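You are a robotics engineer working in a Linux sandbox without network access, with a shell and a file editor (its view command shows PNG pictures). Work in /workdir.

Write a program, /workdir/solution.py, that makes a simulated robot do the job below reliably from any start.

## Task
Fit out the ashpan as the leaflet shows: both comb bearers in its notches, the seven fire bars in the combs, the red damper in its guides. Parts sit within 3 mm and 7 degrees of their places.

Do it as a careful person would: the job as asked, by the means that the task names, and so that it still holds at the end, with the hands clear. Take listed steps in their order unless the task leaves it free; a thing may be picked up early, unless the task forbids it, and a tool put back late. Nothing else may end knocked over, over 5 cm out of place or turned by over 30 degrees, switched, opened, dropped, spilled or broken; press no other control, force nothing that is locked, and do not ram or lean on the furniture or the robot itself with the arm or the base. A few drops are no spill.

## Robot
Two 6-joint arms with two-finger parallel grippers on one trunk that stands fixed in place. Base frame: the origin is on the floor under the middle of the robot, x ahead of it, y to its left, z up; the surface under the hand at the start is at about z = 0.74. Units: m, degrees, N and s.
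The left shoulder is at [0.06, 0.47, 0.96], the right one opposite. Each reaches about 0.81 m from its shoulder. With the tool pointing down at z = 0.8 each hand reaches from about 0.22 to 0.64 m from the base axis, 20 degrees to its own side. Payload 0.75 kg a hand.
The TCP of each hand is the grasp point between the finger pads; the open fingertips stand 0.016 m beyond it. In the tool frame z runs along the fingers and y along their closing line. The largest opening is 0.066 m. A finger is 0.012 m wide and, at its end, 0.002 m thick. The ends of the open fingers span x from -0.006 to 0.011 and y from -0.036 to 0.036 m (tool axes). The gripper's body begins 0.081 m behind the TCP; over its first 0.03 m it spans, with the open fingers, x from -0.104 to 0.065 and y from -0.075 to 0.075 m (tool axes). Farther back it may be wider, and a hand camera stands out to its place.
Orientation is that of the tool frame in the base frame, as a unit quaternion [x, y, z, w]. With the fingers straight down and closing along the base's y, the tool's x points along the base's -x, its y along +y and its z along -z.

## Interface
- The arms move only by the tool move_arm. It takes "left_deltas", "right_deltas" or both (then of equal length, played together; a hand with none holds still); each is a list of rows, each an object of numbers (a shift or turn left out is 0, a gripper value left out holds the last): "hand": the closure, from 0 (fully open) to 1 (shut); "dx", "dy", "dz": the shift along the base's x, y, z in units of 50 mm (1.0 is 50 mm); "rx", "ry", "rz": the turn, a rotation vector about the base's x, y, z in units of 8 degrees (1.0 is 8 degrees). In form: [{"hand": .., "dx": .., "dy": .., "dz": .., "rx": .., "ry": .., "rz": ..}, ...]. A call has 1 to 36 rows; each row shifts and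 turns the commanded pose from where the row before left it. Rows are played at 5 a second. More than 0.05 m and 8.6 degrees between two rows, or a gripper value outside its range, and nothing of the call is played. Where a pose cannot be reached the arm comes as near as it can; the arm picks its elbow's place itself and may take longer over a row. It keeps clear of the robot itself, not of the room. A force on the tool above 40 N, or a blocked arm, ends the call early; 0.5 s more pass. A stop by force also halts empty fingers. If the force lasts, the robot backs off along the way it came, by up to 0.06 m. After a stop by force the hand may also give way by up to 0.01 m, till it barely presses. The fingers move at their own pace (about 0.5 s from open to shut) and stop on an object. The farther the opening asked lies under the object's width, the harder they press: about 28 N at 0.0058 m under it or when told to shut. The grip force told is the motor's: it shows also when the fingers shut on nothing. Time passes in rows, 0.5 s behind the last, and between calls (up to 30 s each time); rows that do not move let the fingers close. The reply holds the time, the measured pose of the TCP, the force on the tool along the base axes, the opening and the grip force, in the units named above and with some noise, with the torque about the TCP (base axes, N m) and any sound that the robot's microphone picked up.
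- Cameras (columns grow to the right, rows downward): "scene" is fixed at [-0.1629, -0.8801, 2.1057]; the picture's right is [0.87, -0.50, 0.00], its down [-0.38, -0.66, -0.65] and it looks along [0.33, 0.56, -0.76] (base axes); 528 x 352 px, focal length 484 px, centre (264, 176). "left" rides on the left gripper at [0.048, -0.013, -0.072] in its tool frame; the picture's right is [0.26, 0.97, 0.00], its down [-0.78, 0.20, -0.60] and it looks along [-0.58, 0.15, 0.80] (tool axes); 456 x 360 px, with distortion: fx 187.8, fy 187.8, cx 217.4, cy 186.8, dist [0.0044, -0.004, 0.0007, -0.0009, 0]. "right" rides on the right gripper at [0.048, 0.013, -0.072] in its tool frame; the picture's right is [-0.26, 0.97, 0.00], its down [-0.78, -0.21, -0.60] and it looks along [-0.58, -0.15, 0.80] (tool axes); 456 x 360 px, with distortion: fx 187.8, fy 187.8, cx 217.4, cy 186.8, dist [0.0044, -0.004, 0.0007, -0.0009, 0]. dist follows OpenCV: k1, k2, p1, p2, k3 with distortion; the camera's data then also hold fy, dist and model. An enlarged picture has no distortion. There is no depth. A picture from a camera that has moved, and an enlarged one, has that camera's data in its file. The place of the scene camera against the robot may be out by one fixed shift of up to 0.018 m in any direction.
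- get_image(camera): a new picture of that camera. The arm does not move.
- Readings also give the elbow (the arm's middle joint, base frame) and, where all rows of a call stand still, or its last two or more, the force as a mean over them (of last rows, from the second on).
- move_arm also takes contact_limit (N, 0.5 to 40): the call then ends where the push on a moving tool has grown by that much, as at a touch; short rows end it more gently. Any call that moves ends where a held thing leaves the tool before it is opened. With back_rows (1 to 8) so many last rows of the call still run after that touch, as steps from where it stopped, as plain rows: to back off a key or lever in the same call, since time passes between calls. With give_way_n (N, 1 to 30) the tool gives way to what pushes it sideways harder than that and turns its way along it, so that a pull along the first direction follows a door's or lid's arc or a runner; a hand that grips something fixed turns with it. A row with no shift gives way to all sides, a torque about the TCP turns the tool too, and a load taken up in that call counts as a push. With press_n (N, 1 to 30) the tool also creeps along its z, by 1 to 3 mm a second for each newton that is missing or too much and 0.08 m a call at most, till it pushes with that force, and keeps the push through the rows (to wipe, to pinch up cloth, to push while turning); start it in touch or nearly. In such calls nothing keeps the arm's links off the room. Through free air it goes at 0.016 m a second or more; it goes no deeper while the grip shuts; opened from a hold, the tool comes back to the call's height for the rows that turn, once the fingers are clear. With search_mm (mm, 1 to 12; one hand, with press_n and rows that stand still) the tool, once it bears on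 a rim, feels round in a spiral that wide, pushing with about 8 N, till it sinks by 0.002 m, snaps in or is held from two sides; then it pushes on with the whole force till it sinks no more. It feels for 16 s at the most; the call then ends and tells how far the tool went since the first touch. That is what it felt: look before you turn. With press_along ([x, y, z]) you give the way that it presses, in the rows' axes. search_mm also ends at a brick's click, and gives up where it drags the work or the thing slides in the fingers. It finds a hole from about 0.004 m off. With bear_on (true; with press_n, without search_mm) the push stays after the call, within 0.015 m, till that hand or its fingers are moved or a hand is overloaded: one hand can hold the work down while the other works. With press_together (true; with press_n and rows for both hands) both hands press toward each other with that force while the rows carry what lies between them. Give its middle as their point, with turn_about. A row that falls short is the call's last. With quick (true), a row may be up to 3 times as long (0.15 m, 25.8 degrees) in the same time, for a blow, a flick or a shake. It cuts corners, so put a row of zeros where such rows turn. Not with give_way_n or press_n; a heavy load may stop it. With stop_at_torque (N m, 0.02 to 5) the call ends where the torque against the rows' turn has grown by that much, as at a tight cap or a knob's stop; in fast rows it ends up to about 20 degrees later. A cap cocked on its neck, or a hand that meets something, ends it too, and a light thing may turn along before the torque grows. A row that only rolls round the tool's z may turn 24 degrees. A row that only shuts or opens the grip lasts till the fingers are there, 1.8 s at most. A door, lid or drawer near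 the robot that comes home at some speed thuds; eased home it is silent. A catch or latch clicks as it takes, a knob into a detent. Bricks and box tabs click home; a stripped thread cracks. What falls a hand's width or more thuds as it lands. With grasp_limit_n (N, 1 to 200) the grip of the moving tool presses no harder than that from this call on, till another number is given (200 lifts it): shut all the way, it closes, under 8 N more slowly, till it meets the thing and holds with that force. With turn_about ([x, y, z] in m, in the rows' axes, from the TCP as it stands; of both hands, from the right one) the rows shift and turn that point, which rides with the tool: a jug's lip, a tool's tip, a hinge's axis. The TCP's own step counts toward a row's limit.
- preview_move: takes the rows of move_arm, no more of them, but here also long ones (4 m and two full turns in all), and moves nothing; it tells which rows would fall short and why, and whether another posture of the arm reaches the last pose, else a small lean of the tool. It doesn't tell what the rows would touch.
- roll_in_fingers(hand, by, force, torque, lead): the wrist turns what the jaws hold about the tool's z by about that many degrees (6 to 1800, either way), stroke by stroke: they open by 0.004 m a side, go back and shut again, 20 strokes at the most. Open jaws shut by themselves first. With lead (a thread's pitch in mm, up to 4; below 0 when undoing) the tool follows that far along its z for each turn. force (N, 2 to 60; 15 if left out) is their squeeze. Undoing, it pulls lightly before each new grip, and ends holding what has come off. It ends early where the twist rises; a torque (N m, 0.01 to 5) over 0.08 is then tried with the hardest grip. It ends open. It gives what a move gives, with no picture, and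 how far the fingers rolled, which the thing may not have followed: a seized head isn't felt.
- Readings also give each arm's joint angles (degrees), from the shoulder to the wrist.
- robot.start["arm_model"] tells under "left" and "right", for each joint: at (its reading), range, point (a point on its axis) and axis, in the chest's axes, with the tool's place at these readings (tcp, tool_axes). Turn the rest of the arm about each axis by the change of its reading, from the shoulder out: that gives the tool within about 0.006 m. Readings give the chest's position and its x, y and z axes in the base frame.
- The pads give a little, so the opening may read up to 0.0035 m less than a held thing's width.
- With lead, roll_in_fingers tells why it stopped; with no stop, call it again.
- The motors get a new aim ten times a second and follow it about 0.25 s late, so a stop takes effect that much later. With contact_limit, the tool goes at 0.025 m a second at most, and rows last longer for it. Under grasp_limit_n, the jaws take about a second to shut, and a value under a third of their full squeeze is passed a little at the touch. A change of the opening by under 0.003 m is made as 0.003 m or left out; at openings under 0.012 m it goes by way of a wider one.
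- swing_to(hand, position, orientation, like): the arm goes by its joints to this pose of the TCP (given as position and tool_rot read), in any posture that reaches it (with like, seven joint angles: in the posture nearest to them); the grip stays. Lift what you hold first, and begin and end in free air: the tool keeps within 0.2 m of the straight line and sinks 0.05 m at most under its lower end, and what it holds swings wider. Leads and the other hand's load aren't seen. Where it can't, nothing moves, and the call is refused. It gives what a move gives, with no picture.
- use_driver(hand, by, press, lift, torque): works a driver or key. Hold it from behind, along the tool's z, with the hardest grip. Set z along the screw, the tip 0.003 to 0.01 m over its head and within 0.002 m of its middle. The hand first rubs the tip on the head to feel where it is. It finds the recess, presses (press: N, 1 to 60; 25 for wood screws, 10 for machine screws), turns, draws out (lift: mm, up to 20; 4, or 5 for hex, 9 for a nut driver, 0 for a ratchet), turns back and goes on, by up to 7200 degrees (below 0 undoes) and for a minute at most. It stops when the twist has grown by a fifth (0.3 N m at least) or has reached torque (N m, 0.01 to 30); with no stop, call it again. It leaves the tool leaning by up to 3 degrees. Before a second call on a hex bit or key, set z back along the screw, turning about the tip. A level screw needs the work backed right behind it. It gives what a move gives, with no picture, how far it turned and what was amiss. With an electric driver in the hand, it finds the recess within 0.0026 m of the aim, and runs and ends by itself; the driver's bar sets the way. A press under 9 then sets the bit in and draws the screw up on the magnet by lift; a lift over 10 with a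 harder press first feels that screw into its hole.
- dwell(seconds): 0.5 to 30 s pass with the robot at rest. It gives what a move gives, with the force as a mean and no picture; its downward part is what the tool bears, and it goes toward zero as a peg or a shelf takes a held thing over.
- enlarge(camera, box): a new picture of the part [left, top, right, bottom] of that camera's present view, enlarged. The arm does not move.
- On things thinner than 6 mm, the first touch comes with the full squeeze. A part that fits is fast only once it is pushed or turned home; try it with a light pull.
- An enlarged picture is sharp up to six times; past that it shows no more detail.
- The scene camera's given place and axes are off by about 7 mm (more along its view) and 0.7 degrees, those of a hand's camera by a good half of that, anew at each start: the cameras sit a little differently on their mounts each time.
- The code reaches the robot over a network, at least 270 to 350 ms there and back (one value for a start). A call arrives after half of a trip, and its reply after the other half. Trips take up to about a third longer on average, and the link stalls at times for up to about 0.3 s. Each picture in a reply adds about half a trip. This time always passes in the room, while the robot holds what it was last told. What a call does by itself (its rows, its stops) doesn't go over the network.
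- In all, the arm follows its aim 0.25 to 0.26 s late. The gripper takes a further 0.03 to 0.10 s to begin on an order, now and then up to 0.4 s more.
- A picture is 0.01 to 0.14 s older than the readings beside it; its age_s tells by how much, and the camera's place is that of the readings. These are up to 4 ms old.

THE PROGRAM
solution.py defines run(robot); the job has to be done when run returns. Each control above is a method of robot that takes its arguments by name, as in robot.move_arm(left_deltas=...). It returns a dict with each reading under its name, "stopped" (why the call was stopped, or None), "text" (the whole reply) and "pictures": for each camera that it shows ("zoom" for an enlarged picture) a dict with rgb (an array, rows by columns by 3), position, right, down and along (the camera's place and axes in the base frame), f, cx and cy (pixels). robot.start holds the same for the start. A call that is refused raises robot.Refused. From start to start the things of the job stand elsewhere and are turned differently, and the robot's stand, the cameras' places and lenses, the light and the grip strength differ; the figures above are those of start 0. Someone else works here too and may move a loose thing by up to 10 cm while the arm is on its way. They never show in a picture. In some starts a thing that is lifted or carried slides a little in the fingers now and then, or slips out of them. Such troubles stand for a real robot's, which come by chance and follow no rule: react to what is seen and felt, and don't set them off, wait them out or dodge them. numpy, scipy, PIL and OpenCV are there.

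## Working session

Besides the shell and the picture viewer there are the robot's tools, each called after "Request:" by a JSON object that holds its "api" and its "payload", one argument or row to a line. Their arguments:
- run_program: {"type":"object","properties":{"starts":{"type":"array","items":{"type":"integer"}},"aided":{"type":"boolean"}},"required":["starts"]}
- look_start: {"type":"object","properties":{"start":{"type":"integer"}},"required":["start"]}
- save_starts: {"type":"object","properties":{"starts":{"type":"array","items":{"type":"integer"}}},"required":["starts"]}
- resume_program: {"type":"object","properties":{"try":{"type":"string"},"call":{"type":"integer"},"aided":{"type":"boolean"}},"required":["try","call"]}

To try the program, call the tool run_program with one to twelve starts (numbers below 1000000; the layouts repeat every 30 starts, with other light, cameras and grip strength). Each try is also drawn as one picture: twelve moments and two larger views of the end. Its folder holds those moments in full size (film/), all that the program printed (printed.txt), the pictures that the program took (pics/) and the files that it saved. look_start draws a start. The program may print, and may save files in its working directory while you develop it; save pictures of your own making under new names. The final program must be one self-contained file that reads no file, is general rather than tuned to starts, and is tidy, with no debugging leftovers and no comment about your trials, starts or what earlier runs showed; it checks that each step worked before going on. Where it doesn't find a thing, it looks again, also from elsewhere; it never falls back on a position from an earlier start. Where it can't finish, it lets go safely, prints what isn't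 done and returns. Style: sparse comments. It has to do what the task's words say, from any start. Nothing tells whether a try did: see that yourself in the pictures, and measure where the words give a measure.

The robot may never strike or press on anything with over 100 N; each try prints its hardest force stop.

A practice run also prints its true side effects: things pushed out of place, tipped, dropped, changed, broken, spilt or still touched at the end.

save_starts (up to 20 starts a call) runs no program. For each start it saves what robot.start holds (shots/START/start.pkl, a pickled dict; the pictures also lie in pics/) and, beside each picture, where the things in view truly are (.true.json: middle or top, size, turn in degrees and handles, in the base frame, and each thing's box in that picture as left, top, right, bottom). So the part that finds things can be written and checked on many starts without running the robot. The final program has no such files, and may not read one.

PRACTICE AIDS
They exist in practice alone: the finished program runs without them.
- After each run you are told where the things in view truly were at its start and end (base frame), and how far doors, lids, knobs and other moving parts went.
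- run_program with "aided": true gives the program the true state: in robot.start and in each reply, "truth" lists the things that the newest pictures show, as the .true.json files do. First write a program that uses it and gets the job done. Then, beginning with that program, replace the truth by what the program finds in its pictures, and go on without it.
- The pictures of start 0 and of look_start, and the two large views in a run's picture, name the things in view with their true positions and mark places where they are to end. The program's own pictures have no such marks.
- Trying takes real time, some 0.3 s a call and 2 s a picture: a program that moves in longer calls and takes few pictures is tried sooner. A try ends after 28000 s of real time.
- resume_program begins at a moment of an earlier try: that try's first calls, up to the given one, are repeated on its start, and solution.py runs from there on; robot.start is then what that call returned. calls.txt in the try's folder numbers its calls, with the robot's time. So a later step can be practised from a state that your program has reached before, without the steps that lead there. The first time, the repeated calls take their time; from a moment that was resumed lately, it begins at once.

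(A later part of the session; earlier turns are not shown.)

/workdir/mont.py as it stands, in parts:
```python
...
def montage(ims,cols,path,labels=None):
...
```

```bash
cd /workdir && cat dev_ba2.py dev_ba3.py an2.py mont.py src/e3.py src/e4.py; python3 tools_layouts.py
```

```text
from dev_ba import *
import glob,json
from scipy.sparse.linalg import spsolve
def run_ba(views,W,Pm,radii,fixed=(),kinds=None,sigs=None):
    names=[k for k in Pm if k not in fixed]
    W0=[T.copy() for k,T in W]
    for r in radii:
        S={k:Shape(FN[k](Pm)) for k in set(k for k,T in W)}
        dP={}
        for k in S:
            L=[]
            for n in names:
                q=dict(Pm); q[n]+=1e-3
                L.append((S[k].points(np.vstack(FN[k](q))/1000)-S[k].P)/1e-3)
            dP[k]=np.array(L)
        B=[(S[k],T) for k,T in W]
        N=len(names)+6*len(W)+6*len(views); H=np.zeros((N,N)); g=np.zeros(N); res=[]
        for vi,v in enumerate(views):
            for pic in v['pics']:
                Tc=v['E']@pic.T0; E=edges(pic,Tc,B,[i for i,(k,T) in enumerate(W) if kinds is None or k in kinds])
                if E is None: continue
                off,w=match(pic,E,r*(1 if 'dist' in pic.p else 1.5))
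                J=np.zeros((len(off),N)); o=len(names)+6*len(W)+6*vi
                J[:,o:o+6]=-np.c_[E['g'],np.cross(E['Pw']-v['c'],E['g'])]
                for b,(k,T) in enumerate(W):
                    m=np.flatnonzero(E['k']==b)
                    if not len(m): continue
                    o=len(names)+6*b
                    J[m,o:o+6]=np.c_[E['g'][m],np.cross(E['Pw'][m]-T[:3,3],E['g'][m])]
                    J[m,:len(names)]=np.einsum('pnk,nk->np',dP[k][:,E['idx'][m]],E['g'][m]@T[:3,:3])
                H+=J.T@(J*w[:,None]); g+=J.T@(w*off); res.append(np.c_[off,w])
        res=np.vstack(res); n=len(names)
        pr=np.r_[np.full(n,1/1.5**2),np.zeros(6*len(W)),np.tile(np.r_[[1/.003**2]*3,[1/.01**2]*3],len(views))]
        for b,(k,T) in enumerate(W):
            s=np.r_[.001,.001,.0003,.002,.002,.008]/5
            if k=='pan': s=np.r_[.001,.001,1e-6,1e-5,1e-5,.002]
            if k=='rack': s=np.r_[.002,.005,1e-6,1e-5,1e-5,1e-5]
            if k=='bar' and T[2,3]<.773: s=np.r_[.001,.001,.001,.01,.04,.02]
            o=n+6*b; pr[o:o+6]=1/s**2
            g[o:o+6]-=np.r_[T[:3,3]-W0[b][:3,3],rotv(T[:3,:3]@W0[b][:3,:3].T)]/s**2
        C=np.linalg.inv(H+np.diag(pr)); d=C@g
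        for i,nm in enumerate(names): Pm[nm]+=d[i]
        for b,(k,T) in enumerate(W): W[b]=(k,move(T,d[n+6*b:n+6*b+6],T[:3,3]))
        for vi,v in enumerate(views): o=n+6*len(W)+6*vi; v['E']=move(v['E'],d[o:o+6],v['c'])
        print(r,'rms',np.sqrt((res[:,0]**2*res[:,1]).sum()/res[:,1].sum()).round(3),res[:,1].sum().round())
    print(' '.join('%s=%.2f(%.2f)'%(nm,Pm[nm],np.sqrt(C[i,i])) for i,nm in enumerate(names)))
    for k,T in W: print(k,(T[:3,3]*1e3).round(1),np.degrees(rotv(T[:3,:3])).round(2))
    return B
if __name__=='__main__':
    views,W=pickle.load(open('ba0.pkl','rb'))
    views=[v for i,v in enumerate(views) if i not in (16,)]
    for v in views: v['c']=v['l']['T'][:3,3]
    S={k:Shape(f(P0)) for k,f in FN.items()}
    pics=[]
    for i in (6,7,8):
        p={k:(np.array(v) if isinstance(v,list) else v) for k,v in json.load(open(f'runs/005_start4/pics/00{i}_zoom.json')).items()}
        p['rgb']=cv2.imread(f'runs/005_start4/pics/00{i}_zoom.png')[:,:,::-1].copy(); pics.append(Pic(p))
    c=np.array([.445,-.1,.77]); Tc,sc=coarse(pics[1],pics[1].T0,[(S[k],T) for k,T in W],c,np.r_[[.01]*3,[.01]*3],50); print(sc)
    Tc,sc=coarse(pics[0],Tc,[(S[k],T) for k,T in W],c,np.r_[[.003]*3,[.01]*3],20); print(sc)
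    views.append(dict(pics=pics,E=Tc@inv(pics[0].T0),c=c))
    Pm=dict(P0)
    B=run_ba(views,W,Pm,[6,6,5,4,4,3,3,2,2,2])
    pickle.dump((views,W,Pm),open('ba1.pkl','wb'))
    ims=[]
    for vi,j in ((3,1),(3,2),(4,1),(4,2),(9,1),(9,2),(14,1),(-1,1),(-1,2)):
        v=views[vi];pic=v['pics'][j]; ims.append(draw(pic.p,v['E']@pic.T0,B,1.25))
    montage(ims,3,'v/a.png')
from dev_ba2 import *
from dev_rect import rect
views,W,Pm=pickle.load(open('ba1.pkl','rb'))
for k in P0:
    if k[0] in 'rk' or k not in Pm: Pm[k]=P0[k]
Pm.update(cs=4.75,cc=1.3,ccz=1.5,cz=14,cH=25,dH=68,dh=44,dc=3.5,bz=28,bw2=2.5)
W+= [('rack',pose(None,[.445,.147,.74])),('rack',pose(None,[.445,-.257,.74]))]
B=run_ba(views,W,Pm,[5,4,4,3,3,2,2,2],fixed=('dH','cH','bz'))
pickle.dump((views,W,Pm),open('ba2.pkl','wb'))
ims=[]
for vi,j in ((16,1),(16,2),(7,1),(8,1),(9,1),(12,1),(6,1),(-1,1),(-1,2)):
    v=views[vi];pic=v['pics'][j]; ims.append(draw(pic.p,v['E']@pic.T0,B,1.25)[:,:570])
montage(ims,3,'v/a.png')
from dev_ba import *
np.set_printoptions(precision=2,suppress=True,linewidth=200)
views,W,Pm=pickle.load(open('ba2.pkl','rb'))
Pm.update(rL=80,ccz=1,cc=.3,cs2=6.6)
S={k:Shape(f(Pm)) for k,f in FN.items()}; B=[(S[k],T) for k,T in W]
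log=pickle.load(open('runs/008_start4/log.pkl','rb'))
st=log[0]['start']; ch=Chain(st['arm_model']['right'],pose(np.array(st['chest axes']).T, st['chest position']))
def fine(pic,Tc,c,rs=(4,3,2,1.5,1.5)):
    for r in rs:
        E=edges(pic,Tc,B); off,w=match(pic,E,r); J=-np.c_[E['g'],np.cross(E['Pw']-c,E['g'])]
        Tc=move(Tc,np.linalg.solve(J.T@(J*w[:,None]),J.T@(w*off)),c)
    return Tc
Ed=None;out=[]
for i,l in enumerate(log):
    if l.get('tag')!='hyst': continue
    m=log[i-1]; mask=np.ones((360,456),bool); mask[125:]=False
    pic=Pic(l['pic'],mask); c=l['T'][:3,3]
    if Ed is None:
        Tc,sc=coarse(pic,pic.T0,B,c,np.r_[[.005]*3,[.04]*3]); Tc,sc=coarse(pic,Tc,B,c,np.r_[[.002]*3,[.012]*3],20)
    else: Tc,sc=coarse(pic,Ed@pic.T0,B,c,np.r_[[.001]*3,[.01]*3],20)
    Tc=fine(pic,Tc,c); Ed=Tc@inv(pic.T0)
    X=pose(rotm([0,0,0]),[0,0,0])
    qi=ch.ik(l['T'],l['q'])[0]; qt=ch.ik(Ed@l['T'],l['q'])[0]
    print(m['j'],'cmd',np.degrees(m['qc'][m['j']]).round(2),'lag',np.degrees(m['qc']-qi),'true-read',np.degrees(qt-qi),((Ed@l['T'])[:3,3]-c)*1e3,np.degrees(rotv(Ed[:3,:3])))
for v in views[:-1]:
    l=v['l']; print(l['cam'][0],np.degrees(l['q']).round(),((v['E']@l['T'])[:3,3]-l['T'][:3,3])*1e3,np.degrees(rotv(v['E'][:3,:3])))
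import sys,pickle,cv2,numpy as np
def montage(ims,cols,path,labels=None):
    h=max(i.shape[0] for i in ims); w=max(i.shape[1] for i in ims)
    rows=(len(ims)+cols-1)//cols
    M=np.zeros((rows*h,cols*w,3),np.uint8)
    for k,i in enumerate(ims):
        i=np.ascontiguousarray(i[:,:,::-1]).copy()
        if labels is not None: cv2.putText(i,str(labels[k]),(5,18),0,0.55,(0,255,255),2)
        M[k//cols*h:k//cols*h+i.shape[0],k%cols*w:k%cols*w+i.shape[1]]=i
    cv2.imwrite(path,M)
if __name__=='__main__':
    log=pickle.load(open(sys.argv[1],'rb'))
    P=[l for l in log if l['kind']=='pic']
    idx=eval(sys.argv[2]); cols=int(sys.argv[3]); s=float(sys.argv[4]) if len(sys.argv)>4 else 1
    idx=[i for i in idx if i<len(P)]
    montage([cv2.resize(P[i]['pic']['rgb'],None,fx=s,fy=s,interpolation=cv2.INTER_CUBIC) for i in idx],cols,'v/a.png',idx)
def run(robot):
    L, R = Arm(robot, 'left'), Arm(robot, 'right')
    LOG.append(dict(kind='start', start=robot.start))
    L.go(tool([0.40,0.42,0.92],0,-25)); R.go(tool([0.40,-0.30,0.95],-20,-25))
    for a in (L,R):
        for h in (0,0.3,0.6,0.82,0.95,1):
            a.play([{'hand':h},{}]); a.pic(tag='finger'); a.pic((103,97,331,277),'fingerzoom')
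        a.play([{'hand':0.7}])
    R.go(tool([0.33,-0.35,1.0],0))
    L.go(tool([0.42,0.05,0.92],0))
    p=robot.start['pictures']['scene']
    def zoom_at(P,half):
        d=np.array(P)-p['position']; z=d@p['along']
        u,v=p['cx']+p['f']*(d@p['right'])/z, p['cy']+p['f']*(d@p['down'])/z; r=half*p['f']/z
        pic(robot,'scene',[max(0,u-1.5*r),max(0,v-r),u+1.5*r,v+r],'ext',None); LOG[-1]['T']=L.T.copy()
    for yaw,pitch,roll in ((0,0,-40),(0,0,40),(90,40,0),(-90,-40,0)):
        T=tool([0.42,0.1,0.90],yaw,pitch,roll); q,ok=L.chain.ik(T,L.q); print(ok,np.degrees(q).round())
        if ok:
            L.go(T); zoom_at(T[:3,3]-0.08*T[:3,2],0.13); zoom_at(T[:3,3]-0.02*T[:3,2],0.05)
    L.go(tool([0.33,0.35,1.0],0))
    R.go(tool([0.43,-0.10,0.87],0,12))
    q0=R.qc.copy()
    for j in range(6):
        A=[1.5,1.5,1.5,4,3,3][j]
        for f in (1,0,-.1,-.2,-.3,-.5,-1,0,.1,.2,.3,.5,0):
            q=q0.copy(); q[j]+=np.radians(A*f); R.go(R.chain.fk(q),wait=1); LOG[-1]['j']=j; R.pic(tag='hyst')
    R.go(tool([0.43,-0.10,0.90],0,12))
    R.go(tool([0.43,-0.10,0.87],0,12),wait=0)
    for i in range(8):
        r=robot.dwell(seconds=[.5,.5,1,1,2,4,8,8][i]); print(r['time'],r['right_position'],r['right_joint angles'],r['right_mean force'])
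    save()
def run(robot):
    L, R = Arm(robot, 'left'), Arm(robot, 'right')
    LOG.append(dict(kind='start', start=robot.start))
    def swing(a,T,like=None):
        k={} if like is None else dict(like=[float(x) for x in np.insert(np.degrees(like),2,0)])
        r=robot.swing_to(hand=a.side,position=T[:3,3].tolist(),orientation=Rot.from_matrix(T[:3,:3]).as_quat().tolist(),**k)
        a.read(r); a.cmd=T.copy(); a.qc=a.chain.ik(T,a.q)[0]
        print('swing',r['time'],r['stopped'],np.degrees(a.q).round(1),np.degrees(a.qc-a.q).round(2),((T-a.T)[:3,3]*1e3).round(1))
    def centre(a):
        q0=a.qc.copy(); rows=[]
        for f in (1,1,-.8,-.8,.65,.65,-.55,-.55,.45,.45,-.35,-.35,.2,.2,0):
            rows+=a.rows(a.chain.fk(q0+np.radians(f*np.array([.9,1.8,1,.7,.7,.7]))))
        a.play(rows); LOG[-1]['centred']=True
        print(a.side[0],np.degrees(a.q).round(),np.degrees(a.qc-a.q).round(2),((a.cmd-a.T)[:3,3]*1e3).round(1),a.r[a.side+'_contact_force'])
    swing(R,tool([0.30,-0.40,1.0],0)); centre(R)
    swing(L,tool([0.42,0.1,0.92],0)); centre(L)
    p=robot.start['pictures']['scene']
    def zoom_at(P,half):
        d=np.array(P)-p['position']; z=d@p['along']
        u,v=p['cx']+p['f']*(d@p['right'])/z, p['cy']+p['f']*(d@p['down'])/z; r=half*p['f']/z
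        pic(robot,'scene',[max(0,u-1.5*r),max(0,v-r),u+1.5*r,v+r],'ext',None); LOG[-1]['T']=L.T.copy(); LOG[-1]['gap']=L.r['left_finger_gap']
    for yaw,pitch,roll,h in ((0,0,-36,.82),(-90,-36,0,.82),(90,36,0,.82),(90,36,0,0)):
        T=tool([0.42,0.1,0.90],yaw,pitch,roll); T=pose(rotm([np.radians(36),0,0])@tool([0,0,0],yaw)[:3,:3],[.42,.14,.88])
        q,ok=L.chain.ik(T,np.radians([45,40,50,0,100,45+yaw])); print(ok,np.degrees(q).round())
        if ok:
            L.go(T); L.play([{'hand':h}]); zoom_at(T[:3,3]-0.08*T[:3,2],0.13); zoom_at(T[:3,3]-0.02*T[:3,2],0.05)
    swing(L,tool([0.33,0.35,1.0],0)); centre(L)
    rng=np.random.default_rng(1)
    for a,s in((R,-1),):
      n=0
      while n<22:
        T=tool([rng.uniform(.3,.5),s*rng.uniform(0,.3),rng.uniform(.86,.93)],rng.uniform(-180,180),rng.uniform(-35,15))
        az=np.degrees(np.arctan2(T[1,3]+.47,T[0,3]-.06)); yw=np.degrees(np.arctan2(-T[1,0],-T[0,0]))
        q,ok=a.chain.ik(T,np.radians([az,30,80,0,60,(az-yw+180)%360-180]))
        if not ok or q[2]<.4 or q[4]<.35 or abs(q[5])>2.9 or abs(q[3])>1.5: continue
        n+=1; q0=a.qc.copy(); k=int(np.degrees(np.abs(q-q0).max())/5)+2; rows=[]
        for t in np.linspace(0,1,k+1)[1:]:
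            F=a.chain.fk(q0+t*(q-q0)); F[2,3]=max(F[2,3],.86); rows+=a.rows(F)
        a.play(rows); centre(a); a.pic(tag='cal')
    save()
== 0 cam [-0.1629 -0.8801  2.1057] 483.6 (352, 528, 3) L [0.3174, 0.1567, 1.0407] R [0.3697, -0.1926, 0.9824] 187.8
    fire bar [0.31, 0.365, 0.754] [0.17, 0.012, 0.028] 143.0 2 [0.737, 0.771] 
    fire bar [0.395, 0.263, 0.764] [0.17, 0.012, 0.028] 0.0 0 [0.75, 0.778] 
    fire bar [0.395, 0.23, 0.764] [0.17, 0.012, 0.028] 0.0 0 [0.75, 0.778] 
    fire bar [0.395, 0.197, 0.764] [0.17, 0.012, 0.028] 0.0 0 [0.75, 0.778] 
    fire bar [0.395, 0.131, 0.764] [0.17, 0.012, 0.028] 0.0 0 [0.75, 0.778] 
    ashpan [0.384, 0.011, 0.765] [0.162, 0.189, 0.05] -97.0 0 [0.74, 0.79] 
    fire bar [0.395, -0.141, 0.764] [0.17, 0.012, 0.028] 0.0 0 [0.75, 0.778] 
    fire bar [0.395, -0.174, 0.764] [0.17, 0.012, 0.028] 0.0 0 [0.75, 0.778] 
    comb bearer [0.395, -0.207, 0.775] [0.176, 0.008, 0.025] 0.0 0 [0.762, 0.787] 
    comb bearer [0.395, -0.24, 0.775] [0.176, 0.008, 0.025] 0.0 0 [0.762, 0.787] 
    damper slide [0.395, -0.273, 0.782] [0.114, 0.003, 0.068] 0.0 0 [0.748, 0.816] 
== 1 cam [0.1685 0.6855 1.5095] 387.2 (352, 528, 3) L [0.3336, 0.1157, 1.0049] R [0.3356, -0.1098, 1.0226] 187.8
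    fire bar [0.213, 0.371, 0.754] [0.17, 0.012, 0.028] -74.0 2 [0.737, 0.771] 
    fire bar [0.345, 0.28, 0.764] [0.17, 0.012, 0.028] 0.0 0 [0.75, 0.778] 
    fire bar [0.345, 0.247, 0.764] [0.17, 0.012, 0.028] 0.0 0 [0.75, 0.778] 
    fire bar [0.345, 0.214, 0.764] [0.17, 0.012, 0.028] 0.0 0 [0.75, 0.778] 
    fire bar [0.345, 0.181, 0.764] [0.17, 0.012, 0.028] 0.0 0 [0.75, 0.778] 
    firegrate leaflet [0.706, 0.151, 0.873] [0.42, 0.193, 0.265] -91.0 0 [0.74, 1.005] 
    ashpan [0.36, 0.028, 0.765] [0.162, 0.189, 0.05] -83.0 0 [0.74, 0.79] 
    fire bar [0.345, -0.091, 0.764] [0.17, 0.012, 0.028] 0.0 0 [0.75, 0.778] 
    fire bar [0.345, -0.124, 0.764] [0.17, 0.012, 0.028] 0.0 0 [0.75, 0.778] 
    comb bearer [0.345, -0.157, 0.775] [0.176, 0.008, 0.025] 0.0 0 [0.762, 0.787] 
    comb bearer [0.345, -0.19, 0.775] [0.176, 0.008, 0.025] 0.0 0 [0.762, 0.787] 
    damper slide [0.345, -0.223, 0.782] [0.114, 0.003, 0.068] 0.0 0 [0.748, 0.816] 
== 2 cam [0.314  0.7713 1.3566] 364.6 (352, 528, 3) L [0.2797, 0.0749, 1.0514] R [0.3259, -0.1358, 1.0379] 187.8
    fire bar [0.431, 0.372, 0.754] [0.17, 0.012, 0.028] -44.0 2 [0.737, 0.771] 
    fire bar [0.495, 0.23, 0.764] [0.17, 0.012, 0.028] 0.0 0 [0.75, 0.778] 
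    fire bar [0.495, 0.197, 0.764] [0.17, 0.012, 0.028] 0.0 0 [0.75, 0.778] 
    fire bar [0.495, 0.164, 0.764] [0.17, 0.012, 0.028] 0.0 0 [0.75, 0.778] 
    fire bar [0.495, 0.131, 0.764] [0.17, 0.012, 0.028] 0.0 0 [0.75, 0.778] 
    ashpan [0.486, 0.003, 0.765] [0.162, 0.189, 0.05] -84.0 0 [0.74, 0.79] 
    fire bar [0.495, -0.141, 0.764] [0.17, 0.012, 0.028] 0.0 0 [0.75, 0.778] 
    fire bar [0.495, -0.174, 0.764] [0.17, 0.012, 0.028] 0.0 0 [0.75, 0.778] 
    comb bearer [0.495, -0.207, 0.775] [0.176, 0.008, 0.025] 0.0 0 [0.762, 0.787] 
    comb bearer [0.495, -0.24, 0.775] [0.176, 0.008, 0.025] 0.0 0 [0.762, 0.787] 
    damper slide [0.495, -0.273, 0.782] [0.114, 0.003, 0.068] 0.0 0 [0.748, 0.816] 
== 3 cam [ 0.0146 -0.3159  1.4593] 450.3 (352, 528, 3) L [0.3108, 0.1695, 1.0486] R [0.377, -0.1784, 0.9919] 187.8
    fire bar [0.501, 0.434, 0.754] [0.17, 0.012, 0.028] -43.0 2 [0.737, 0.771] 
    fire bar [0.445, 0.28, 0.764] [0.17, 0.012, 0.028] 0.0 0 [0.75, 0.778] 
    fire bar [0.445, 0.247, 0.764] [0.17, 0.012, 0.028] 0.0 0 [0.75, 0.778] 
    fire bar [0.445, 0.214, 0.764] [0.17, 0.012, 0.028] 0.0 0 [0.75, 0.778] 
    fire bar [0.445, 0.181, 0.764] [0.17, 0.012, 0.028] 0.0 0 [0.75, 0.778] 
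    ashpan [0.474, 0.045, 0.765] [0.162, 0.189, 0.05] -172.0 0 [0.74, 0.79] 
    fire bar [0.445, -0.091, 0.764] [0.17, 0.012, 0.028] 0.0 0 [0.75, 0.778] 
    fire bar [0.445, -0.124, 0.764] [0.17, 0.012, 0.028] 0.0 0 [0.75, 0.778] 
    comb bearer [0.445, -0.157, 0.775] [0.176, 0.008, 0.025] 0.0 0 [0.762, 0.787] 
    comb bearer [0.445, -0.19, 0.775] [0.176, 0.008, 0.025] 0.0 0 [0.762, 0.787] 
    damper slide [0.445, -0.223, 0.782] [0.114, 0.003, 0.068] 0.0 0 [0.748, 0.816] 
== 4 cam [ 0.4074 -0.6929  1.438 ] 391.9 (352, 528, 3) L [0.2757, 0.0873, 1.0564] R [0.3107, -0.1695, 1.0511] 187.8
< truncated lines 244-384 >
...[0.17, 0.012, 0.028] 0.0 0 [0.75, 0.778] 
    fire bar [0.345, 0.264, 0.764] [0.17, 0.012, 0.028] 0.0 0 [0.75, 0.778] 
    fire bar [0.345, 0.231, 0.764] [0.17, 0.012, 0.028] 0.0 0 [0.75, 0.778] 
    ashpan [0.449, 0.082, 0.765] [0.162, 0.189, 0.05] -116.0 0 [0.74, 0.79] 
    fire bar [0.345, -0.074, 0.764] [0.17, 0.012, 0.028] 0.0 0 [0.75, 0.778] 
    comb bearer [0.345, -0.107, 0.775] [0.176, 0.008, 0.025] 0.0 0 [0.762, 0.787] 
    comb bearer [0.345, -0.14, 0.775] [0.176, 0.008, 0.025] 0.0 0 [0.762, 0.787] 
    damper slide [0.345, -0.173, 0.782] [0.114, 0.003, 0.068] 0.0 0 [0.748, 0.816] 
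    fire bar [0.385, -0.208, 0.754] [0.17, 0.012, 0.028] 2.0 2 [0.737, 0.771] 
== 16 cam [ 0.3026 -0.6459  1.4699] 483.6 (352, 528, 3) L [0.2769, 0.0854, 1.0702] R [0.3222, -0.1441, 1.0537] 187.8
    fire bar [0.476, 0.381, 0.754] [0.17, 0.012, 0.028] 48.0 2 [0.737, 0.771] 
    fire bar [0.395, 0.263, 0.764] [0.17, 0.012, 0.028] 0.0 0 [0.75, 0.778] 
    fire bar [0.395, 0.23, 0.764] [0.17, 0.012, 0.028] 0.0 0 [0.75, 0.778] 
    fire bar [0.395, 0.197, 0.764] [0.17, 0.012, 0.028] 0.0 0 [0.75, 0.778] 
    fire bar [0.395, 0.164, 0.764] [0.17, 0.012, 0.028] 0.0 0 [0.75, 0.778] 
    ashpan [0.385, -0.002, 0.765] [0.162, 0.189, 0.05] -6.0 0 [0.74, 0.79] 
    fire bar [0.395, -0.141, 0.764] [0.17, 0.012, 0.028] 0.0 0 [0.75, 0.778] 
    comb bearer [0.395, -0.207, 0.775] [0.176, 0.008, 0.025] 0.0 0 [0.762, 0.787] 
    comb bearer [0.395, -0.24, 0.775] [0.176, 0.008, 0.025] 0.0 0 [0.762, 0.787] 
    damper slide [0.395, -0.273, 0.782] [0.114, 0.003, 0.068] 0.0 0 [0.748, 0.816] 
    fire bar [0.434, -0.307, 0.754] [0.17, 0.012, 0.028] 175.0 2 [0.737, 0.771] 
== 17 cam [-0.0699  0.5573  1.8348] 483.6 (352, 528, 3) L [0.3369, 0.1069, 0.9909] R [0.3179, -0.1545, 1.028] 187.8
    fire bar [0.621, 0.288, 0.754] [0.17, 0.012, 0.028] -136.0 2 [0.737, 0.771] 
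    fire bar [0.445, 0.23, 0.764] [0.17, 0.012, 0.028] 0.0 0 [0.75, 0.778] 
    fire bar [0.445, 0.197, 0.764] [0.17, 0.012, 0.028] 0.0 0 [0.75, 0.778] 
    fire bar [0.445, 0.164, 0.764] [0.17, 0.012, 0.028] 0.0 0 [0.75, 0.778] 
    fire bar [0.445, 0.131, 0.764] [0.17, 0.012, 0.028] 0.0 0 [0.75, 0.778] 
    ashpan [0.477, 0.013, 0.765] [0.162, 0.189, 0.05] -83.0 0 [0.74, 0.79] 
    comb bearer [0.471, -0.109, 0.752] [0.176, 0.008, 0.025] -2.0 0 [0.74, 0.765] 
    fire bar [0.445, -0.141, 0.764] [0.17, 0.012, 0.028] 0.0 0 [0.75, 0.778] 
    fire bar [0.445, -0.174, 0.764] [0.17, 0.012, 0.028] 0.0 0 [0.75, 0.778] 
    comb bearer [0.445, -0.24, 0.775] [0.176, 0.008, 0.025] 0.0 0 [0.762, 0.787] 
    damper slide [0.445, -0.273, 0.782] [0.114, 0.003, 0.068] 0.0 0 [0.748, 0.816] 
== 18 cam [ 0.4632 -0.5388  1.5981] 458.7 (352, 528, 3) L [0.328, 0.1329, 1.0182] R [0.3772, -0.1778, 0.9968] 187.8
    fire bar [0.377, 0.294, 0.744] [0.17, 0.012, 0.028] 179.0 83 [0.736, 0.752] 
    fire bar [0.445, 0.23, 0.764] [0.17, 0.012, 0.028] 0.0 0 [0.75, 0.778] 
    fire bar [0.445, 0.197, 0.764] [0.17, 0.012, 0.028] 0.0 0 [0.75, 0.778] 
    fire bar [0.445, 0.164, 0.764] [0.17, 0.012, 0.028] 0.0 0 [0.75, 0.778] 
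    fire bar [0.445, 0.131, 0.764] [0.17, 0.012, 0.028] 0.0 0 [0.75, 0.778] 
    ashpan [0.576, -0.008, 0.765] [0.162, 0.189, 0.05] 5.0 0 [0.74, 0.79] 
    fire bar [0.445, -0.141, 0.764] [0.17, 0.012, 0.028] 0.0 0 [0.75, 0.778] 
    fire bar [0.445, -0.174, 0.764] [0.17, 0.012, 0.028] 0.0 0 [0.75, 0.778] 
    comb bearer [0.445, -0.207, 0.775] [0.176, 0.008, 0.025] 0.0 0 [0.762, 0.787] 
    comb bearer [0.445, -0.24, 0.775] [0.176, 0.008, 0.025] 0.0 0 [0.762, 0.787] 
    damper slide [0.445, -0.273, 0.782] [0.114, 0.003, 0.068] 0.0 0 [0.748, 0.816] 
== 19 cam [0.1132 0.055  1.7413] 445.3 (352, 528, 3) L [0.3937, 0.2755, 1.0735] R [0.3375, -0.1009, 1.0055] 187.8
    fire bar [0.461, 0.453, 0.754] [0.17, 0.012, 0.028] 156.0 2 [0.737, 0.771] 
    fire bar [0.395, 0.363, 0.764] [0.17, 0.012, 0.028] 0.0 0 [0.75, 0.778] 
    fire bar [0.395, 0.33, 0.764] [0.17, 0.012, 0.028] 0.0 0 [0.75, 0.778] 
    fire bar [0.395, 0.264, 0.764] [0.17, 0.012, 0.028] 0.0 0 [0.75, 0.778] 
    fire bar [0.395, 0.231, 0.764] [0.17, 0.012, 0.028] 0.0 0 [0.75, 0.778] 
    ashpan [0.431, 0.102, 0.765] [0.162, 0.189, 0.05] -100.0 0 [0.74, 0.79] 
    fire bar [0.395, -0.041, 0.764] [0.17, 0.012, 0.028] 0.0 0 [0.75, 0.778] 
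    fire bar [0.395, -0.074, 0.764] [0.17, 0.012, 0.028] 0.0 0 [0.75, 0.778] 
    comb bearer [0.395, -0.107, 0.775] [0.176, 0.008, 0.025] 0.0 0 [0.762, 0.787] 
    comb bearer [0.395, -0.14, 0.775] [0.176, 0.008, 0.025] 0.0 0 [0.762, 0.787] 
    damper slide [0.395, -0.173, 0.782] [0.114, 0.003, 0.068] 0.0 0 [0.748, 0.816] 
== 20 cam [-0.0743 -0.4245  1.8352] 483.6 (352, 528, 3) L [0.3306, 0.125, 1.0325] R [0.3395, -0.0945, 1.0204] 187.8
    fire bar [0.592, 0.361, 0.754] [0.17, 0.012, 0.028] -2.0 2 [0.737, 0.771] 
    fire bar [0.315, 0.35, 0.754] [0.17, 0.012, 0.028] 79.0 2 [0.737, 0.771] 
    fire bar [0.445, 0.247, 0.764] [0.17, 0.012, 0.028] 0.0 0 [0.75, 0.778] 
    fire bar [0.445, 0.214, 0.764] [0.17, 0.012, 0.028] 0.0 0 [0.75, 0.778] 
    fire bar [0.445, 0.181, 0.764] [0.17, 0.012, 0.028] 0.0 0 [0.75, 0.778] 
    ashpan [0.418, 0.038, 0.765] [0.162, 0.189, 0.05] -73.0 0 [0.74, 0.79] 
    fire bar [0.445, -0.091, 0.764] [0.17, 0.012, 0.028] 0.0 0 [0.75, 0.778] 
    fire bar [0.445, -0.124, 0.764] [0.17, 0.012, 0.028] 0.0 0 [0.75, 0.778] 
    comb bearer [0.445, -0.157, 0.775] [0.176, 0.008, 0.025] 0.0 0 [0.762, 0.787] 
    comb bearer [0.445, -0.19, 0.775] [0.176, 0.008, 0.025] 0.0 0 [0.762, 0.787] 
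    damper slide [0.445, -0.223, 0.782] [0.114, 0.003, 0.068] 0.0 0 [0.748, 0.816] 
== 21 cam [0.469  0.7841 1.3427] 407.9 (352, 528, 3) L [0.3284, 0.132, 1.0058] R [0.273, -0.094, 1.0566] 187.8
    fire bar [0.357, 0.356, 0.754] [0.17, 0.012, 0.028] -178.0 2 [0.737, 0.771] 
    fire bar [0.445, 0.28, 0.764] [0.17, 0.012, 0.028] 0.0 0 [0.75, 0.778] 
    fire bar [0.445, 0.247, 0.764] [0.17, 0.012, 0.028] 0.0 0 [0.75, 0.778] 
    fire bar [0.445, 0.214, 0.764] [0.17, 0.012, 0.028] 0.0 0 [0.75, 0.778] 
    fire bar [0.445, 0.181, 0.764] [0.17, 0.012, 0.028] 0.0 0 [0.75, 0.778] 
    ashpan [0.454, 0.047, 0.765] [0.162, 0.189, 0.05] -102.0 0 [0.74, 0.79] 
    fire bar [0.445, -0.091, 0.764] [0.17, 0.012, 0.028] 0.0 0 [0.75, 0.778] 
    fire bar [0.445, -0.124, 0.764] [0.17, 0.012, 0.028] 0.0 0 [0.75, 0.778] 
    comb bearer [0.445, -0.157, 0.775] [0.176, 0.008, 0.025] 0.0 0 [0.762, 0.787] 
    damper slide [0.445, -0.223, 0.782] [0.114, 0.003, 0.068] 0.0 0 [0.748, 0.816] 
    comb bearer [0.457, -0.257, 0.752] [0.176, 0.008, 0.025] -174.0 0 [0.74, 0.765] 
== 22 cam [0.19   0.768  1.3465] 397.6 (352, 528, 3) L [0.3145, 0.163, 1.0555] R [0.27, -0.1025, 1.0578] 187.8
    fire bar [0.366, 0.392, 0.754] [0.17, 0.012, 0.028] 175.0 2 [0.737, 0.771] 
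    fire bar [0.345, 0.28, 0.764] [0.17, 0.012, 0.028] 0.0 0 [0.75, 0.778] 
    fire bar [0.345, 0.247, 0.764] [0.17, 0.012, 0.028] 0.0 0 [0.75, 0.778] 
    fire bar [0.345, 0.214, 0.764] [0.17, 0.012, 0.028] 0.0 0 [0.75, 0.778] 
    fire bar [0.345, 0.181, 0.764] [0.17, 0.012, 0.028] 0.0 0 [0.75, 0.778] 
    ashpan [0.396, 0.068, 0.765] [0.162, 0.189, 0.05] -91.0 0 [0.74, 0.79] 
    fire bar [0.345, -0.091, 0.764] [0.17, 0.012, 0.028] 0.0 0 [0.75, 0.778] 
    fire bar [0.345, -0.124, 0.764] [0.17, 0.012, 0.028] 0.0 0 [0.75, 0.778] 
    comb bearer [0.345, -0.157, 0.775] [0.176, 0.008, 0.025] 0.0 0 [0.762, 0.787] 
    comb bearer [0.345, -0.19, 0.775] [0.176, 0.008, 0.025] 0.0 0 [0.762, 0.787] 
    damper slide [0.345, -0.223, 0.782] [0.114, 0.003, 0.068] 0.0 0 [0.748, 0.816] 
== 23 cam [ 0.2805 -1.0055  1.5456] 483.6 (352, 528, 3) L [0.3411, 0.0934, 1.0186] R [0.4163, -0.2608, 1.008] 187.8
    fire bar [0.411, 0.387, 0.754] [0.17, 0.012, 0.028] -59.0 2 [0.737, 0.771] 
    fire bar [0.395, 0.23, 0.764] [0.17, 0.012, 0.028] 0.0 0 [0.75, 0.778] 
    fire bar [0.395, 0.197, 0.764] [0.17, 0.012, 0.028] 0.0 0 [0.75, 0.778] 
    fire bar [0.395, 0.164, 0.764] [0.17, 0.012, 0.028] 0.0 0 [0.75, 0.778] 
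    fire bar [0.395, 0.131, 0.764] [0.17, 0.012, 0.028] 0.0 0 [0.75, 0.778] 
    firegrate leaflet [0.733, 0.036, 0.873] [0.42, 0.193, 0.265] -72.0 0 [0.74, 1.005] 
    ashpan [0.387, -0.008, 0.765] [0.162, 0.189, 0.05] -77.0 0 [0.74, 0.79] 
    fire bar [0.395, -0.141, 0.764] [0.17, 0.012, 0.028] 0.0 0 [0.75, 0.778] 
    fire bar [0.395, -0.174, 0.764] [0.17, 0.012, 0.028] 0.0 0 [0.75, 0.778] 
    comb bearer [0.395, -0.207, 0.775] [0.176, 0.008, 0.025] 0.0 0 [0.762, 0.787] 
    comb bearer [0.395, -0.24, 0.775] [0.176, 0.008, 0.025] 0.0 0 [0.762, 0.787] 
    damper slide [0.395, -0.273, 0.782] [0.114, 0.003, 0.068] 0.0 0 [0.748, 0.816] 
== 24 cam [-0.2335 -0.1581  1.3618] 455.8 (352, 528, 3) L [0.4114, 0.2468, 1.0267] R [0.274, -0.0906, 1.068] 187.8
    fire bar [0.418, 0.468, 0.754] [0.17, 0.012, 0.028] -152.0 2 [0.737, 0.771] 
    fire bar [0.345, 0.33, 0.764] [0.17, 0.012, 0.028] 0.0 0 [0.75, 0.778] 
    fire bar [0.345, 0.297, 0.764] [0.17, 0.012, 0.028] 0.0 0 [0.75, 0.778] 
    fire bar [0.345, 0.264, 0.764] [0.17, 0.012, 0.028] 0.0 0 [0.75, 0.778] 
    fire bar [0.345, 0.231, 0.764] [0.17, 0.012, 0.028] 0.0 0 [0.75, 0.778] 
    ashpan [0.394, 0.095, 0.765] [0.162, 0.189, 0.05] 173.0 0 [0.74, 0.79] 
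    firegrate leaflet [0.741, 0.042, 0.873] [0.42, 0.193, 0.265] -107.0 0 [0.74, 1.005] 
    fire bar [0.345, -0.041, 0.764] [0.17, 0.012, 0.028] 0.0 0 [0.75, 0.778] 
    fire bar [0.345, -0.074, 0.764] [0.17, 0.012, 0.028] 0.0 0 [0.75, 0.778] 
    comb bearer [0.345, -0.107, 0.775] [0.176, 0.008, 0.025] 0.0 0 [0.762, 0.787] 
    damper slide [0.345, -0.173, 0.782] [0.114, 0.003, 0.068] 0.0 0 [0.748, 0.816] 
    comb bearer [0.36, -0.202, 0.752] [0.176, 0.008, 0.025] -177.0 0 [0.74, 0.765] 
== 25 cam [ 0.0111 -0.2593  1.556 ] 419.1 (352, 528, 3) L [0.3277, 0.1318, 0.9995] R [0.3763, -0.2459, 1.0159] 187.8
    fire bar [0.436, 0.368, 0.754] [0.17, 0.012, 0.028] 173.0 2 [0.737, 0.771] 
    fire bar [0.395, 0.23, 0.764] [0.17, 0.012, 0.028] 0.0 0 [0.75, 0.778] 
    fire bar [0.395, 0.197, 0.764] [0.17, 0.012, 0.028] 0.0 0 [0.75, 0.778] 
    fire bar [0.395, 0.164, 0.764] [0.17, 0.012, 0.028] 0.0 0 [0.75, 0.778] 
    fire bar [0.395, 0.131, 0.764] [0.17, 0.012, 0.028] 0.0 0 [0.75, 0.778] 
    firegrate leaflet [0.706, 0.077, 0.873] [0.42, 0.193, 0.265] -101.0 0 [0.74, 1.005] 
    ashpan [0.412, -0.001, 0.765] [0.162, 0.189, 0.05] 96.0 0 [0.74, 0.79] 
    fire bar [0.373, -0.113, 0.744] [0.17, 0.012, 0.028] 1.0 83 [0.736, 0.752] 
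    fire bar [0.395, -0.174, 0.764] [0.17, 0.012, 0.028] 0.0 0 [0.75, 0.778] 
    comb bearer [0.395, -0.207, 0.775] [0.176, 0.008, 0.025] 0.0 0 [0.762, 0.787] 
    comb bearer [0.395, -0.24, 0.775] [0.176, 0.008, 0.025] 0.0 0 [0.762, 0.787] 
    damper slide [0.395, -0.273, 0.782] [0.114, 0.003, 0.068] 0.0 0 [0.748, 0.816] 
== 26 cam [ 0.3119 -0.6528  1.3942] 443.3 (352, 528, 3) L [0.3358, 0.1095, 1.0376] R [0.3008, -0.1864, 1.0751] 187.8
    fire bar [0.362, 0.369, 0.754] [0.17, 0.012, 0.028] 25.0 2 [0.737, 0.771] 
    fire bar [0.409, 0.299, 0.754] [0.17, 0.012, 0.028] 2.0 2 [0.737, 0.771] 
    fire bar [0.395, 0.197, 0.764] [0.17, 0.012, 0.028] 0.0 0 [0.75, 0.778] 
    fire bar [0.395, 0.164, 0.764] [0.17, 0.012, 0.028] 0.0 0 [0.75, 0.778] 
    fire bar [0.395, 0.131, 0.764] [0.17, 0.012, 0.028] 0.0 0 [0.75, 0.778] 
    ashpan [0.414, -0.015, 0.765] [0.162, 0.189, 0.05] -95.0 0 [0.74, 0.79] 
    fire bar [0.395, -0.141, 0.764] [0.17, 0.012, 0.028] 0.0 0 [0.75, 0.778] 
    fire bar [0.395, -0.174, 0.764] [0.17, 0.012, 0.028] 0.0 0 [0.75, 0.778] 
    comb bearer [0.395, -0.24, 0.775] [0.176, 0.008, 0.025] 0.0 0 [0.762, 0.787] 
    damper slide [0.395, -0.273, 0.782] [0.114, 0.003, 0.068] 0.0 0 [0.748, 0.816] 
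    comb bearer [0.476, -0.309, 0.752] [0.176, 0.008, 0.025] -1.0 0 [0.74, 0.765] 
== 27 cam [ 0.1127 -0.6769  1.345 ] 483.6 (352, 528, 3) L [0.3432, 0.0813, 0.9806] R [0.3596, -0.2128, 1.027] 187.8
    fire bar [0.366, 0.252, 0.754] [0.17, 0.012, 0.028] -19.0 2 [0.737, 0.771] 
    fire bar [0.395, 0.18, 0.764] [0.17, 0.012, 0.028] 0.0 0 [0.75, 0.778] 
    fire bar [0.395, 0.147, 0.764] [0.17, 0.012, 0.028] 0.0 0 [0.75, 0.778] 
    fire bar [0.395, 0.114, 0.764] [0.17, 0.012, 0.028] 0.0 0 [0.75, 0.778] 
    fire bar [0.395, 0.081, 0.764] [0.17, 0.012, 0.028] 0.0 0 [0.75, 0.778] 
    fire bar [0.354, -0.05, 0.754] [0.17, 0.012, 0.028] -84.0 2 [0.737, 0.771] 
    ashpan [0.494, -0.053, 0.765] [0.162, 0.189, 0.05] 83.0 0 [0.74, 0.79] 
    fire bar [0.395, -0.191, 0.764] [0.17, 0.012, 0.028] 0.0 0 [0.75, 0.778] 
    comb bearer [0.395, -0.257, 0.775] [0.176, 0.008, 0.025] 0.0 0 [0.762, 0.787] 
    comb bearer [0.395, -0.29, 0.775] [0.176, 0.008, 0.025] 0.0 0 [0.762, 0.787] 
    damper slide [0.395, -0.323, 0.782] [0.114, 0.003, 0.068] 0.0 0 [0.748, 0.816] 
== 28 cam [ 3.0000e-04 -9.6470e-01  2.1087e+00] 483.6 (352, 528, 3) L [0.2757, 0.0888, 1.0697] R [0.3755, -0.2489, 0.9946] 187.8
    fire bar [0.491, 0.29, 0.754] [0.17, 0.012, 0.028] -4.0 2 [0.737, 0.771] 
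    fire bar [0.445, 0.213, 0.764] [0.17, 0.012, 0.028] 0.0 0 [0.75, 0.778] 
    fire bar [0.445, 0.18, 0.764] [0.17, 0.012, 0.028] 0.0 0 [0.75, 0.778] 
    fire bar [0.445, 0.147, 0.764] [0.17, 0.012, 0.028] 0.0 0 [0.75, 0.778] 
    fire bar [0.445, 0.081, 0.764] [0.17, 0.012, 0.028] 0.0 0 [0.75, 0.778] 
    ashpan [0.434, -0.023, 0.765] [0.162, 0.189, 0.05] -90.0 0 [0.74, 0.79] 
    firegrate leaflet [0.766, -0.101, 0.873] [0.42, 0.193, 0.265] -82.0 0 [0.74, 1.005] 
    fire bar [0.527, -0.141, 0.754] [0.17, 0.012, 0.028] 10.0 2 [0.737, 0.771] 
    fire bar [0.445, -0.224, 0.764] [0.17, 0.012, 0.028] 0.0 0 [0.75, 0.778] 
    comb bearer [0.445, -0.29, 0.775] [0.176, 0.008, 0.025] 0.0 0 [0.762, 0.787] 
    damper slide [0.445, -0.323, 0.782] [0.114, 0.003, 0.068] 0.0 0 [0.748, 0.816] 
    comb bearer [0.456, -0.364, 0.752] [0.176, 0.008, 0.025] 179.0 0 [0.74, 0.765] 
== 29 cam [-0.1372  0.9387  2.1757] 483.6 (352, 528, 3) L [0.3623, 0.2085, 0.9936] R [0.3365, -0.1057, 1.0422] 187.8
    fire bar [0.432, 0.427, 0.754] [0.17, 0.012, 0.028] 93.0 2 [0.737, 0.771] 
    fire bar [0.445, 0.28, 0.764] [0.17, 0.012, 0.028] 0.0 0 [0.75, 0.778] 
    fire bar [0.445, 0.247, 0.764] [0.17, 0.012, 0.028] 0.0 0 [0.75, 0.778] 
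    fire bar [0.445, 0.214, 0.764] [0.17, 0.012, 0.028] 0.0 0 [0.75, 0.778] 
    fire bar [0.445, 0.181, 0.764] [0.17, 0.012, 0.028] 0.0 0 [0.75, 0.778] 
    firegrate leaflet [0.699, 0.107, 0.873] [0.42, 0.193, 0.265] -97.0 0 [0.74, 1.005] 
    ashpan [0.438, 0.056, 0.765] [0.162, 0.189, 0.05] -83.0 0 [0.74, 0.79] 
    fire bar [0.445, -0.091, 0.764] [0.17, 0.012, 0.028] 0.0 0 [0.75, 0.778] 
    fire bar [0.445, -0.124, 0.764] [0.17, 0.012, 0.028] 0.0 0 [0.75, 0.778] 
    comb bearer [0.445, -0.157, 0.775] [0.176, 0.008, 0.025] 0.0 0 [0.762, 0.787] 
    comb bearer [0.445, -0.19, 0.775] [0.176, 0.008, 0.025] 0.0 0 [0.762, 0.787] 
    damper slide [0.445, -0.223, 0.782] [0.114, 0.003, 0.068] 0.0 0 [0.748, 0.816] 
```

View /workdir/start0/pics/000_scene.png

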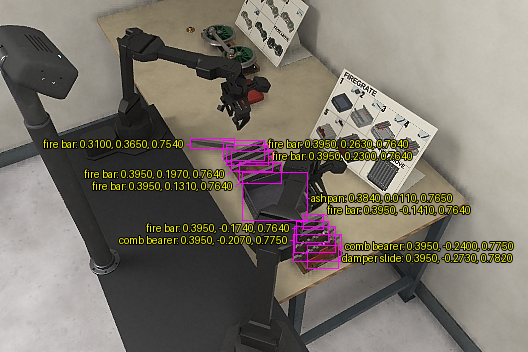

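View /workdir/start0/pics/000_right.png

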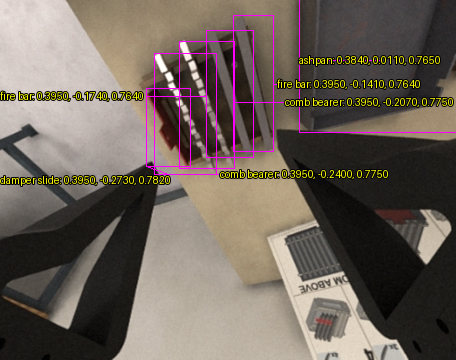

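```bash
cd /workdir && python3 - <<'E'
import pickle,cv2,numpy as np
from mont import montage
log=pickle.load(open('runs/008_start4/log.pkl','rb'))
P=[l for l in log if l['kind']=='pic']
g=lambda im:(255*(im/255.)**.5).astype(np.uint8)
montage([cv2.resize(g(P[i]['pic']['rgb']),None,fx=1.3,fy=1.3,interpolation=cv2.INTER_CUBIC) for i in (0,4,6,1,5,7,12,18,19)],3,'v/a.png',[(i,P[i]['gap']) for i in (0,4,6,1,5,7,12,18,19)])
print({k:v for k,v in P[0]['pic'].items() if k!='rgb'})
print({k:v for k,v in P[1]['pic'].items() if k!='rgb'})
E
```

```text
{'position': array([0.3839, 0.4097, 1.0103]), 'right': array([-0.2446,  0.9656,  0.0875]), 'down': array([0.9528, 0.2225, 0.2067]), 'along': array([ 0.1801,  0.134 , -0.9744]), 'f': 187.8, 'cx': 217.4, 'cy': 186.8, 'fy': 187.8, 'dist': array([ 0.0044, -0.004 ,  0.0007, -0.0009,  0.    ]), 'model': 'radial', 'age_s': 0.021}
{'position': array([0.384 , 0.4097, 1.0103]), 'right': array([-0.2446,  0.9656,  0.0875]), 'down': array([0.9527, 0.2225, 0.2069]), 'along': array([ 0.1803,  0.134 , -0.9744]), 'f': 375.3, 'cx': 228.2, 'cy': 179.7, 'age_s': 0.024}
```

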